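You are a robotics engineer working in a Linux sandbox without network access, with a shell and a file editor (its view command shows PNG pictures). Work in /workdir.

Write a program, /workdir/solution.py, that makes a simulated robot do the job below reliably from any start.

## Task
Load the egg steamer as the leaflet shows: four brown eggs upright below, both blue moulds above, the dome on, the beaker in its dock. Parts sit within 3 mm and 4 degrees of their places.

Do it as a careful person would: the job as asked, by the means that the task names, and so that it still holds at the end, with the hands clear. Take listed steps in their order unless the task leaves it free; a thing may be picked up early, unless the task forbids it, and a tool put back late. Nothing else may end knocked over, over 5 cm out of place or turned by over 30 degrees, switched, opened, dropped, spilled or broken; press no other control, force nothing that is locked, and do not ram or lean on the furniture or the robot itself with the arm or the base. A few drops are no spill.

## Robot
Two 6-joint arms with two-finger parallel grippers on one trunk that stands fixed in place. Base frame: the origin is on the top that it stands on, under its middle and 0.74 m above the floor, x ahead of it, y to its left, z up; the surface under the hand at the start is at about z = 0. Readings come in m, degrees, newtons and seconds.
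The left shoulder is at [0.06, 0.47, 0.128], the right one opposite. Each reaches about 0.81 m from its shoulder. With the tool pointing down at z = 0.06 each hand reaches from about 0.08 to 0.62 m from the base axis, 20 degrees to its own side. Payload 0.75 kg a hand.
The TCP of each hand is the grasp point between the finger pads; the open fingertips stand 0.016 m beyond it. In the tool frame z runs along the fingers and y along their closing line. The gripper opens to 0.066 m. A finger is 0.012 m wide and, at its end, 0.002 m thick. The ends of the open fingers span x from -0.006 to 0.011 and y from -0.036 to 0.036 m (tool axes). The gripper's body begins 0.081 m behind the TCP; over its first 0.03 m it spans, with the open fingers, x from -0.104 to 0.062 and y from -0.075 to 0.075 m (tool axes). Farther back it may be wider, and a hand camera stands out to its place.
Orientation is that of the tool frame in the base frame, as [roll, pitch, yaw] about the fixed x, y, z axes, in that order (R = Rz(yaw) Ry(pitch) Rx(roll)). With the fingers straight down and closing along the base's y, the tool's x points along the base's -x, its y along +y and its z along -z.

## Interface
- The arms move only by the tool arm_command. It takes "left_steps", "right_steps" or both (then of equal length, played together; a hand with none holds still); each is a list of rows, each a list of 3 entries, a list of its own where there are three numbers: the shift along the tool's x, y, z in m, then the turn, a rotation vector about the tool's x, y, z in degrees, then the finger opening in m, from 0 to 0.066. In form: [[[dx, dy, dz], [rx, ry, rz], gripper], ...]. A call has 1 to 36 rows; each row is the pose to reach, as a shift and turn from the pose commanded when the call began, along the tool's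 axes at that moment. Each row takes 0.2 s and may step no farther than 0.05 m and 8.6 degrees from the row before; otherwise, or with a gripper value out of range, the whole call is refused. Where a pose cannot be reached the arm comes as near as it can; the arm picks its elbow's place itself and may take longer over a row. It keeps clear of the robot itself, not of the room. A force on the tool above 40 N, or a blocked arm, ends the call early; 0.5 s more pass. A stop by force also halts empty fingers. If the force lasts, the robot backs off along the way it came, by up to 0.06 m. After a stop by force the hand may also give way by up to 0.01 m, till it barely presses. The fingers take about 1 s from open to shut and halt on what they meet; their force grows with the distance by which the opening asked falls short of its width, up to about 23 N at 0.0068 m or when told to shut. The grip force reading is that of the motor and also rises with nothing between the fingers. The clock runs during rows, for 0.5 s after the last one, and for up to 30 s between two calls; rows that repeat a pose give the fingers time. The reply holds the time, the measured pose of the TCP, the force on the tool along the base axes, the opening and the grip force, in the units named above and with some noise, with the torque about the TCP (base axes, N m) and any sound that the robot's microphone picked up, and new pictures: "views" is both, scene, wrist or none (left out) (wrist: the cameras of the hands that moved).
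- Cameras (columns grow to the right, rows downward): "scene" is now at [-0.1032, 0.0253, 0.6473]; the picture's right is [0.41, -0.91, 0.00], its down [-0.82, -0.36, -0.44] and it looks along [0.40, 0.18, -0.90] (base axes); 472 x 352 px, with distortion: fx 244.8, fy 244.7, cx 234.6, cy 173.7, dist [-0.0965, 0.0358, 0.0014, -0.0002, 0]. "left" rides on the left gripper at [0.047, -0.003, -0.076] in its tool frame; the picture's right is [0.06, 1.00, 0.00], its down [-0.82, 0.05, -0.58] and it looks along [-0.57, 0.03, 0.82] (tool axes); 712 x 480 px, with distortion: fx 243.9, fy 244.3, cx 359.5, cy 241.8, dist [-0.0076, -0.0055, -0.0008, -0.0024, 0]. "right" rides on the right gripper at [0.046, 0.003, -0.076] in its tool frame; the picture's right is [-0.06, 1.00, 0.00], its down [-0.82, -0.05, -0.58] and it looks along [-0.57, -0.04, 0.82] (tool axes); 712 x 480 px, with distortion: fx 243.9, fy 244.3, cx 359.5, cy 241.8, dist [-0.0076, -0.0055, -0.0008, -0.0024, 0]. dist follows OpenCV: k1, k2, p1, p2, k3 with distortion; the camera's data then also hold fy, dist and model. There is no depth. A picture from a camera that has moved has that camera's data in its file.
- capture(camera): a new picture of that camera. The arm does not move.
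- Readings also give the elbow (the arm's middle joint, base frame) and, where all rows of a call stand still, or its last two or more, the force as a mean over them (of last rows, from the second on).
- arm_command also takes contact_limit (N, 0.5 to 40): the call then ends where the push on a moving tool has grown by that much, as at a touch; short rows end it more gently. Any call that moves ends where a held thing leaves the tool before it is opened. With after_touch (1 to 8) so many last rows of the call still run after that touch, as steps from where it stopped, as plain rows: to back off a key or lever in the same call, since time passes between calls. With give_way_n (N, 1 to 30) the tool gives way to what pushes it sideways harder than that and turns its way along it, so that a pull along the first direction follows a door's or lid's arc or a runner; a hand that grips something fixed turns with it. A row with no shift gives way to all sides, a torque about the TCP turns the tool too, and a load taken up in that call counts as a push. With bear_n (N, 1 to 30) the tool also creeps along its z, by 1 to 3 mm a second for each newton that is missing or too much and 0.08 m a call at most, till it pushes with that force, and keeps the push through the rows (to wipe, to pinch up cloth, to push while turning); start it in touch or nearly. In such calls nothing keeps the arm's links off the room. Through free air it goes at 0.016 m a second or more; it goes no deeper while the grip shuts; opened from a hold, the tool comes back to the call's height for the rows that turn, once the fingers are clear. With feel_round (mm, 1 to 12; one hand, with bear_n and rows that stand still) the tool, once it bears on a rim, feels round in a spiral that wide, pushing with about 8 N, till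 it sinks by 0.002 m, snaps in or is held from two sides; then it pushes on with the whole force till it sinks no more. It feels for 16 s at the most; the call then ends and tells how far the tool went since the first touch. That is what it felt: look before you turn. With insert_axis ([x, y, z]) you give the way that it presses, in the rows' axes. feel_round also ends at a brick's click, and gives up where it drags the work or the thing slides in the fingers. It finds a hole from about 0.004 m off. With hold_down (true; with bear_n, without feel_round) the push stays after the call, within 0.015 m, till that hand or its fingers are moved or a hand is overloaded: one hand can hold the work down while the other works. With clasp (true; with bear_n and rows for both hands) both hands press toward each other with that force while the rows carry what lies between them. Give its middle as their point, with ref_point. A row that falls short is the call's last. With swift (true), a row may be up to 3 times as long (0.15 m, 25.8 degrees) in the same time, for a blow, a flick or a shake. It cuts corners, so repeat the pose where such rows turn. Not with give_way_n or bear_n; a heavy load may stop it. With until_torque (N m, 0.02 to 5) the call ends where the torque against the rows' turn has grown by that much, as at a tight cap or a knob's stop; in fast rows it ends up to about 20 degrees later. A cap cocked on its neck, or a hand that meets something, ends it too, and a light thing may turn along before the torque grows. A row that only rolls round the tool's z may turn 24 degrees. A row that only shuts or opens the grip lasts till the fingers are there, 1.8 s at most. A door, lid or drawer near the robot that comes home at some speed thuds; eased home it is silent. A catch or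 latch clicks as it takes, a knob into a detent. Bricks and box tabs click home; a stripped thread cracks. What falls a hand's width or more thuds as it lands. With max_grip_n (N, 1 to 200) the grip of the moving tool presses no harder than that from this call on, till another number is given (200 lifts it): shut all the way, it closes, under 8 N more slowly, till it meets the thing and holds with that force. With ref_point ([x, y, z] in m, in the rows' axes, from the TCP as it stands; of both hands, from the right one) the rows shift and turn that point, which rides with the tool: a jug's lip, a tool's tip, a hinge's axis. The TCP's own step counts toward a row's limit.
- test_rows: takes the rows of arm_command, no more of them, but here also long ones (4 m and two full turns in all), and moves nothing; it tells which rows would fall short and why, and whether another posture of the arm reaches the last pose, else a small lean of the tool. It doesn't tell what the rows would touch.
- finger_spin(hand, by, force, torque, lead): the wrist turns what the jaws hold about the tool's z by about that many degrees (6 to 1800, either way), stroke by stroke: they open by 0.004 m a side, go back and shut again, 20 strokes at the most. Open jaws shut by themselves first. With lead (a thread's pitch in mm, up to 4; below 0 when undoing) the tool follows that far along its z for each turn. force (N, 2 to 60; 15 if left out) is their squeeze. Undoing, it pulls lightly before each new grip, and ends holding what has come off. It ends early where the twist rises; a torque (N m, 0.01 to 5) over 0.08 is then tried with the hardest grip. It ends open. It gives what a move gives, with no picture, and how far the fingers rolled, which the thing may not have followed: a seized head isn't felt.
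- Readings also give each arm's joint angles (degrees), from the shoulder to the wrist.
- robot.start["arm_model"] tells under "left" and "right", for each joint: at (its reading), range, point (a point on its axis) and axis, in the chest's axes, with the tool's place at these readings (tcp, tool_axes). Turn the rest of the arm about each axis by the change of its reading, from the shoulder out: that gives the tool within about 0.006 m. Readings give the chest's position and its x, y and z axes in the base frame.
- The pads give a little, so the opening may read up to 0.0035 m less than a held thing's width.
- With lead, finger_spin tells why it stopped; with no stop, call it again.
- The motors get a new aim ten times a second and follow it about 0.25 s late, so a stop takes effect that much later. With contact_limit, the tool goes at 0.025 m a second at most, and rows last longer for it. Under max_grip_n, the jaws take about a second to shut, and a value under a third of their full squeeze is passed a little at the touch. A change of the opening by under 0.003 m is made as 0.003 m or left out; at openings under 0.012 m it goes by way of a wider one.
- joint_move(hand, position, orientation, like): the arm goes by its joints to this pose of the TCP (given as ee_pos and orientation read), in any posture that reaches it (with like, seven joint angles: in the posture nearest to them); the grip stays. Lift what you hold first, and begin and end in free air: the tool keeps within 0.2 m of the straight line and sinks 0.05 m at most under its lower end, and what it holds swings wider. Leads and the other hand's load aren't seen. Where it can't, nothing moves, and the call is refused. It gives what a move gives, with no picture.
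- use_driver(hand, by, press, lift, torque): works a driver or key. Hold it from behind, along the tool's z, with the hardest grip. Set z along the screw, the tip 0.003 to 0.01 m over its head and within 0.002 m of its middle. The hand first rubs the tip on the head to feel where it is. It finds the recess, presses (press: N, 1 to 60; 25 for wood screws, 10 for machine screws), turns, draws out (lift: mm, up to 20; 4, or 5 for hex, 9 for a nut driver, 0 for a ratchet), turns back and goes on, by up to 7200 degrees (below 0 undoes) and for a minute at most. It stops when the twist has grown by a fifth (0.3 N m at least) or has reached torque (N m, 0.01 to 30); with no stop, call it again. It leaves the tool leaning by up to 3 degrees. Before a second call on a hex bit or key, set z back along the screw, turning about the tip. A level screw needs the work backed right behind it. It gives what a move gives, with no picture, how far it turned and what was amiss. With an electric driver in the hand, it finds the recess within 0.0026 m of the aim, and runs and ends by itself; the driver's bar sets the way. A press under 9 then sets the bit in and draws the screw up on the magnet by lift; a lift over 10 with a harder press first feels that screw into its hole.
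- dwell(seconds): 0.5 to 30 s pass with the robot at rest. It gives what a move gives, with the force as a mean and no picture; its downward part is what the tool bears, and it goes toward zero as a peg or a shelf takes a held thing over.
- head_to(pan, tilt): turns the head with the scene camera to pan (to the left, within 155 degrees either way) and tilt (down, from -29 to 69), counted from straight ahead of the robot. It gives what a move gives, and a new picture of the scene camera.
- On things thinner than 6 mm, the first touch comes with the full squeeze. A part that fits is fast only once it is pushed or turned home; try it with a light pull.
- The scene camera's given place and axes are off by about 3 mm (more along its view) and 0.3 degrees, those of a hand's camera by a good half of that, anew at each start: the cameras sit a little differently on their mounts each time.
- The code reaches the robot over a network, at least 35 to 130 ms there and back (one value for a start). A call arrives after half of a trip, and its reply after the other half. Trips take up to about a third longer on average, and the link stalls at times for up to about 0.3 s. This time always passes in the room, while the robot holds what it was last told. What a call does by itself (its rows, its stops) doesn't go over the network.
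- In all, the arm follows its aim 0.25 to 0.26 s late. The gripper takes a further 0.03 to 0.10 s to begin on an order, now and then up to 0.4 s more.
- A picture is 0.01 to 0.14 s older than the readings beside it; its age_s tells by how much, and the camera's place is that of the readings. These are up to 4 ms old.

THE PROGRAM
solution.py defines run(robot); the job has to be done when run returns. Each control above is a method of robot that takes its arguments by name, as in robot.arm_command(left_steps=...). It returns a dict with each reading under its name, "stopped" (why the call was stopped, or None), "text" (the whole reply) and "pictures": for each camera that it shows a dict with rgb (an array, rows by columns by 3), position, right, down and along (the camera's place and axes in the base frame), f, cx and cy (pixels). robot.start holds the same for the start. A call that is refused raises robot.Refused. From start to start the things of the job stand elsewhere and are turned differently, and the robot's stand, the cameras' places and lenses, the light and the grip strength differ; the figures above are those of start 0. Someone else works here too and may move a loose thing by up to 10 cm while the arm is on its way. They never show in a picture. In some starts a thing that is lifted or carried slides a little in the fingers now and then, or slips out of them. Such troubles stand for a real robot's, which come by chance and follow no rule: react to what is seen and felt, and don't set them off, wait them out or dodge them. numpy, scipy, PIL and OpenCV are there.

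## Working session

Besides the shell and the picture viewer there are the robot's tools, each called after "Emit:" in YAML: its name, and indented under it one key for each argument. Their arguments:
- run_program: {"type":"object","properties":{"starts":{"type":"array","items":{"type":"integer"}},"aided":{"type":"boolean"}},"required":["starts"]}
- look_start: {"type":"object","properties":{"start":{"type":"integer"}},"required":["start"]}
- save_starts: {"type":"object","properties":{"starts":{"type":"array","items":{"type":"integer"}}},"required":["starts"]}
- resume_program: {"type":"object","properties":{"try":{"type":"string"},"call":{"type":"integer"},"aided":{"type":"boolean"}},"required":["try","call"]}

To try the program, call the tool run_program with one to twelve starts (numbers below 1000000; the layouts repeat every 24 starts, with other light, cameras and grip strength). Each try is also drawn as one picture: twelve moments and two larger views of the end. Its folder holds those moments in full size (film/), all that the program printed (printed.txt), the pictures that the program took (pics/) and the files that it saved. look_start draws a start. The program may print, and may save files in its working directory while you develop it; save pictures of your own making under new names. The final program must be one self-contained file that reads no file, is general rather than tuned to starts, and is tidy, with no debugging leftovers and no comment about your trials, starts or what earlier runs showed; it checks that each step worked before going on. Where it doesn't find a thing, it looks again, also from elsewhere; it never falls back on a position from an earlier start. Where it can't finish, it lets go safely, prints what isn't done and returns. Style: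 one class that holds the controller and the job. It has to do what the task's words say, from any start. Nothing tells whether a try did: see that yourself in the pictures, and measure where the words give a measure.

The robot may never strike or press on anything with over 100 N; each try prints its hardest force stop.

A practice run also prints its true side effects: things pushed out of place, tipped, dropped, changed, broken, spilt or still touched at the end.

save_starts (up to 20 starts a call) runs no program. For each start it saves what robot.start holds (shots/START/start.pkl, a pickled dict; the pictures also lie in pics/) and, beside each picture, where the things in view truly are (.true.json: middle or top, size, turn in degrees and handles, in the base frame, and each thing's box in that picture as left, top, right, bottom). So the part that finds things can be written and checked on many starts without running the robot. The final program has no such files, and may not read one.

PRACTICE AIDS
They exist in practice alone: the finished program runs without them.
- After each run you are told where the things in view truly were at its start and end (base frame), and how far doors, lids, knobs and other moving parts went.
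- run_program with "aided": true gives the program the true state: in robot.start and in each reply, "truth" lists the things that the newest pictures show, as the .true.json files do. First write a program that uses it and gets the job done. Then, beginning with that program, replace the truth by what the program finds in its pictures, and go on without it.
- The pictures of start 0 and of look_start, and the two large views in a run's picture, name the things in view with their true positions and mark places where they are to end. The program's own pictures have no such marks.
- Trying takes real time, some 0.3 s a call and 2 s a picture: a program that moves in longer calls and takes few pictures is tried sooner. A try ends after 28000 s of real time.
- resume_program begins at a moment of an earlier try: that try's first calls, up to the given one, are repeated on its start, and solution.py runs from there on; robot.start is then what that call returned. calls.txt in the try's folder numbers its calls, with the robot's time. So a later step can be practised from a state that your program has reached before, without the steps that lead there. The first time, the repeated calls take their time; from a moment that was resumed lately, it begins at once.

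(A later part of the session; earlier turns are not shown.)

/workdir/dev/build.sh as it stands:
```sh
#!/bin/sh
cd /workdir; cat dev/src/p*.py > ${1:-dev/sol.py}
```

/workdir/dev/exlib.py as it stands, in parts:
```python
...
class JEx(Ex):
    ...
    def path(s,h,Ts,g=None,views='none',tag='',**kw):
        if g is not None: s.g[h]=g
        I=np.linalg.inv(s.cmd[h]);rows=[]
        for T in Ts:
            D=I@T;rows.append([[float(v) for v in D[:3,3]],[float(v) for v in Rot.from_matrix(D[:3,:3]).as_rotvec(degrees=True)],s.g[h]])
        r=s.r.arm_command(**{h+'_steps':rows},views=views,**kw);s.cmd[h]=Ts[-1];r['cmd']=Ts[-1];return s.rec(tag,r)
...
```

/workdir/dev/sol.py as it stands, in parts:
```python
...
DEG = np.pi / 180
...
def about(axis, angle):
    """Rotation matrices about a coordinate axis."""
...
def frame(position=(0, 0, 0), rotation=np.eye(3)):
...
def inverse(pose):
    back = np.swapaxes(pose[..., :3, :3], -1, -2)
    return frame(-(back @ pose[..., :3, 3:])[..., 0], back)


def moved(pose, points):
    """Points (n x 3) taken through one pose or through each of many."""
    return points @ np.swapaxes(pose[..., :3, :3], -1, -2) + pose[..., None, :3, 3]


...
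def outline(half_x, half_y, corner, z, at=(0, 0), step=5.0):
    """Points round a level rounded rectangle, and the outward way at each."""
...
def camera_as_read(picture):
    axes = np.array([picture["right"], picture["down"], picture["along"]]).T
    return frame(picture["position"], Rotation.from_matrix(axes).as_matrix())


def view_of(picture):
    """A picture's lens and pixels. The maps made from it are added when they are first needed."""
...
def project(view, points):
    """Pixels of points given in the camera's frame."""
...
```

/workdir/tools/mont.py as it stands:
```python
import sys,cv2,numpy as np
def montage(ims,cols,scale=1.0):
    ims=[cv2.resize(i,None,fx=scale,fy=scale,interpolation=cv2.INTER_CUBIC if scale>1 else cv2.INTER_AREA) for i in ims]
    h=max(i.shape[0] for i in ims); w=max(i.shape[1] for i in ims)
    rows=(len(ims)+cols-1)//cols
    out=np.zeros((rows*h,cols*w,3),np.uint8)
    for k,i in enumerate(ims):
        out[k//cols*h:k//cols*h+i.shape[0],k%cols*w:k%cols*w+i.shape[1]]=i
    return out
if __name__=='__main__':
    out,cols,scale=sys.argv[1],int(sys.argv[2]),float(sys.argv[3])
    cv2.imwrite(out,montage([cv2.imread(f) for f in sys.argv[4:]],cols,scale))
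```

View /workdir/v/a.png

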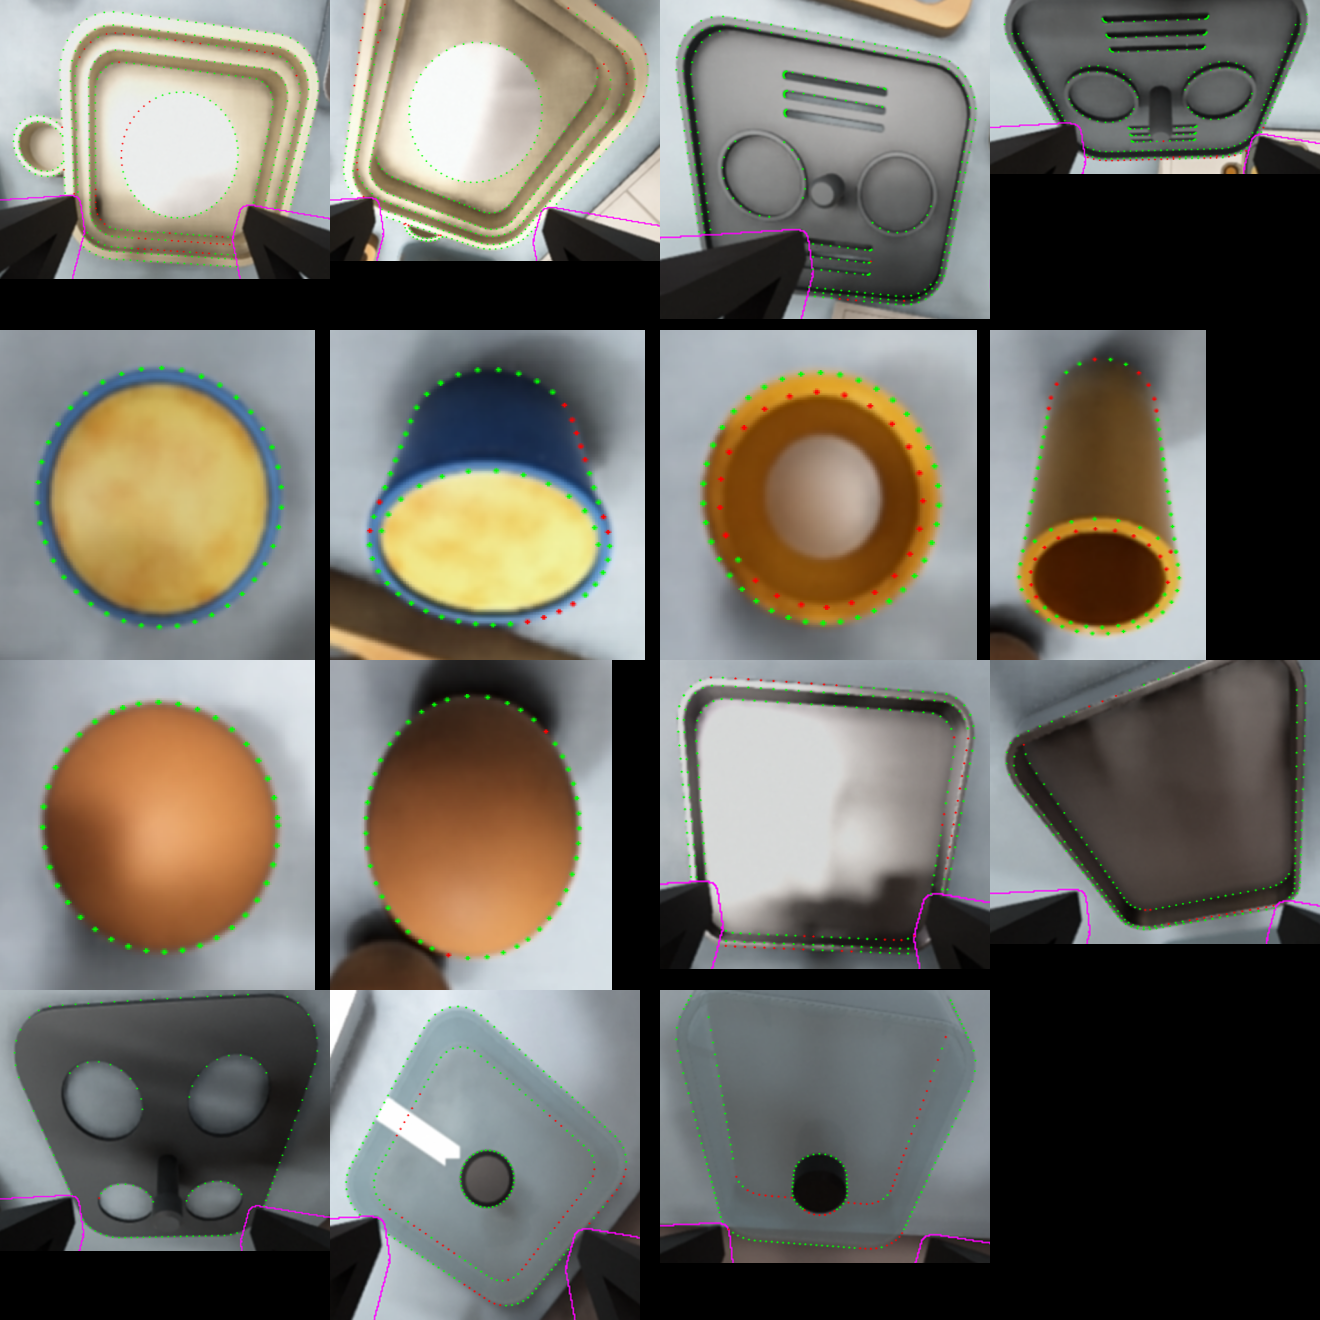

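```bash
cd /workdir
python - <<'E'
import sys;sys.path.insert(0,'tools')
from dv import *
ims=[]
def wire(v,C,P,im,s):
    u=project(v,moved(inverse(C),P))
    for a in u: cv2.circle(im,tuple(np.round((a+.5)*s-.5).astype(int)),1,(0,0,255),-1)
for st in (2,16):
    S=pickle.load(open(f'shots/{st}/start.pkl','rb'));p=S['pictures']['scene'];v=view_of(p);C=camera_as_read(p);s=1.5
    im=cv2.resize(p['rgb'][:,:,::-1],None,fx=s,fy=s,interpolation=cv2.INTER_CUBIC)
    for t in json.load(open(f'shots/{st}/pics/000_scene.true.json'))['things']:
        if t['name']=='leaflet':
            F=frame([*t['centre'][:2],0],about(Z,t['yaw']*DEG));a=np.linspace(0,1,12)
            P=np.vstack([np.c_[a*0+x,-.0965+a*.134,a*.265] for x in (-.21,.21)]+[np.c_[-.21+.42*a,a*0+y,a*0+z] for y,z in((-.0965,0),(.0375,.265))]);wire(v,C,moved(F,P),im,s)
    for r,z in((52,0),(52,30),(25,200),(25,400)): wire(v,C,outline(r,r,r,z,step=10)[0],im,s)
    for y in (-470,470):
        for r,z in((102,20),(60,80),(60,150)): wire(v,C,outline(r,r,r,z,(60,y),step=15)[0],im,s)
    ims.append(im)
L=pickle.load(open('runs/008_start0/log.pkl','rb'));p=[r for t,r in L if t=='see'][0]['pictures']['right'];v=view_of(p);C=camera_as_read(p);im=p['rgb'][:,:,::-1].copy()
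for r,z in((52,0),(52,30),(25,100),(25,200)): wire(v,C,outline(r,r,r,z,step=10)[0],im,1)
for r,z in((102,20),(60,80),(60,150)): wire(v,C,outline(r,r,r,z,(60,470),step=15)[0],im,1)
ims.append(im[::-1,::-1][100:])
cv2.imwrite('v/a.png',montage(ims,2))
E
```

```text
(no output)
```

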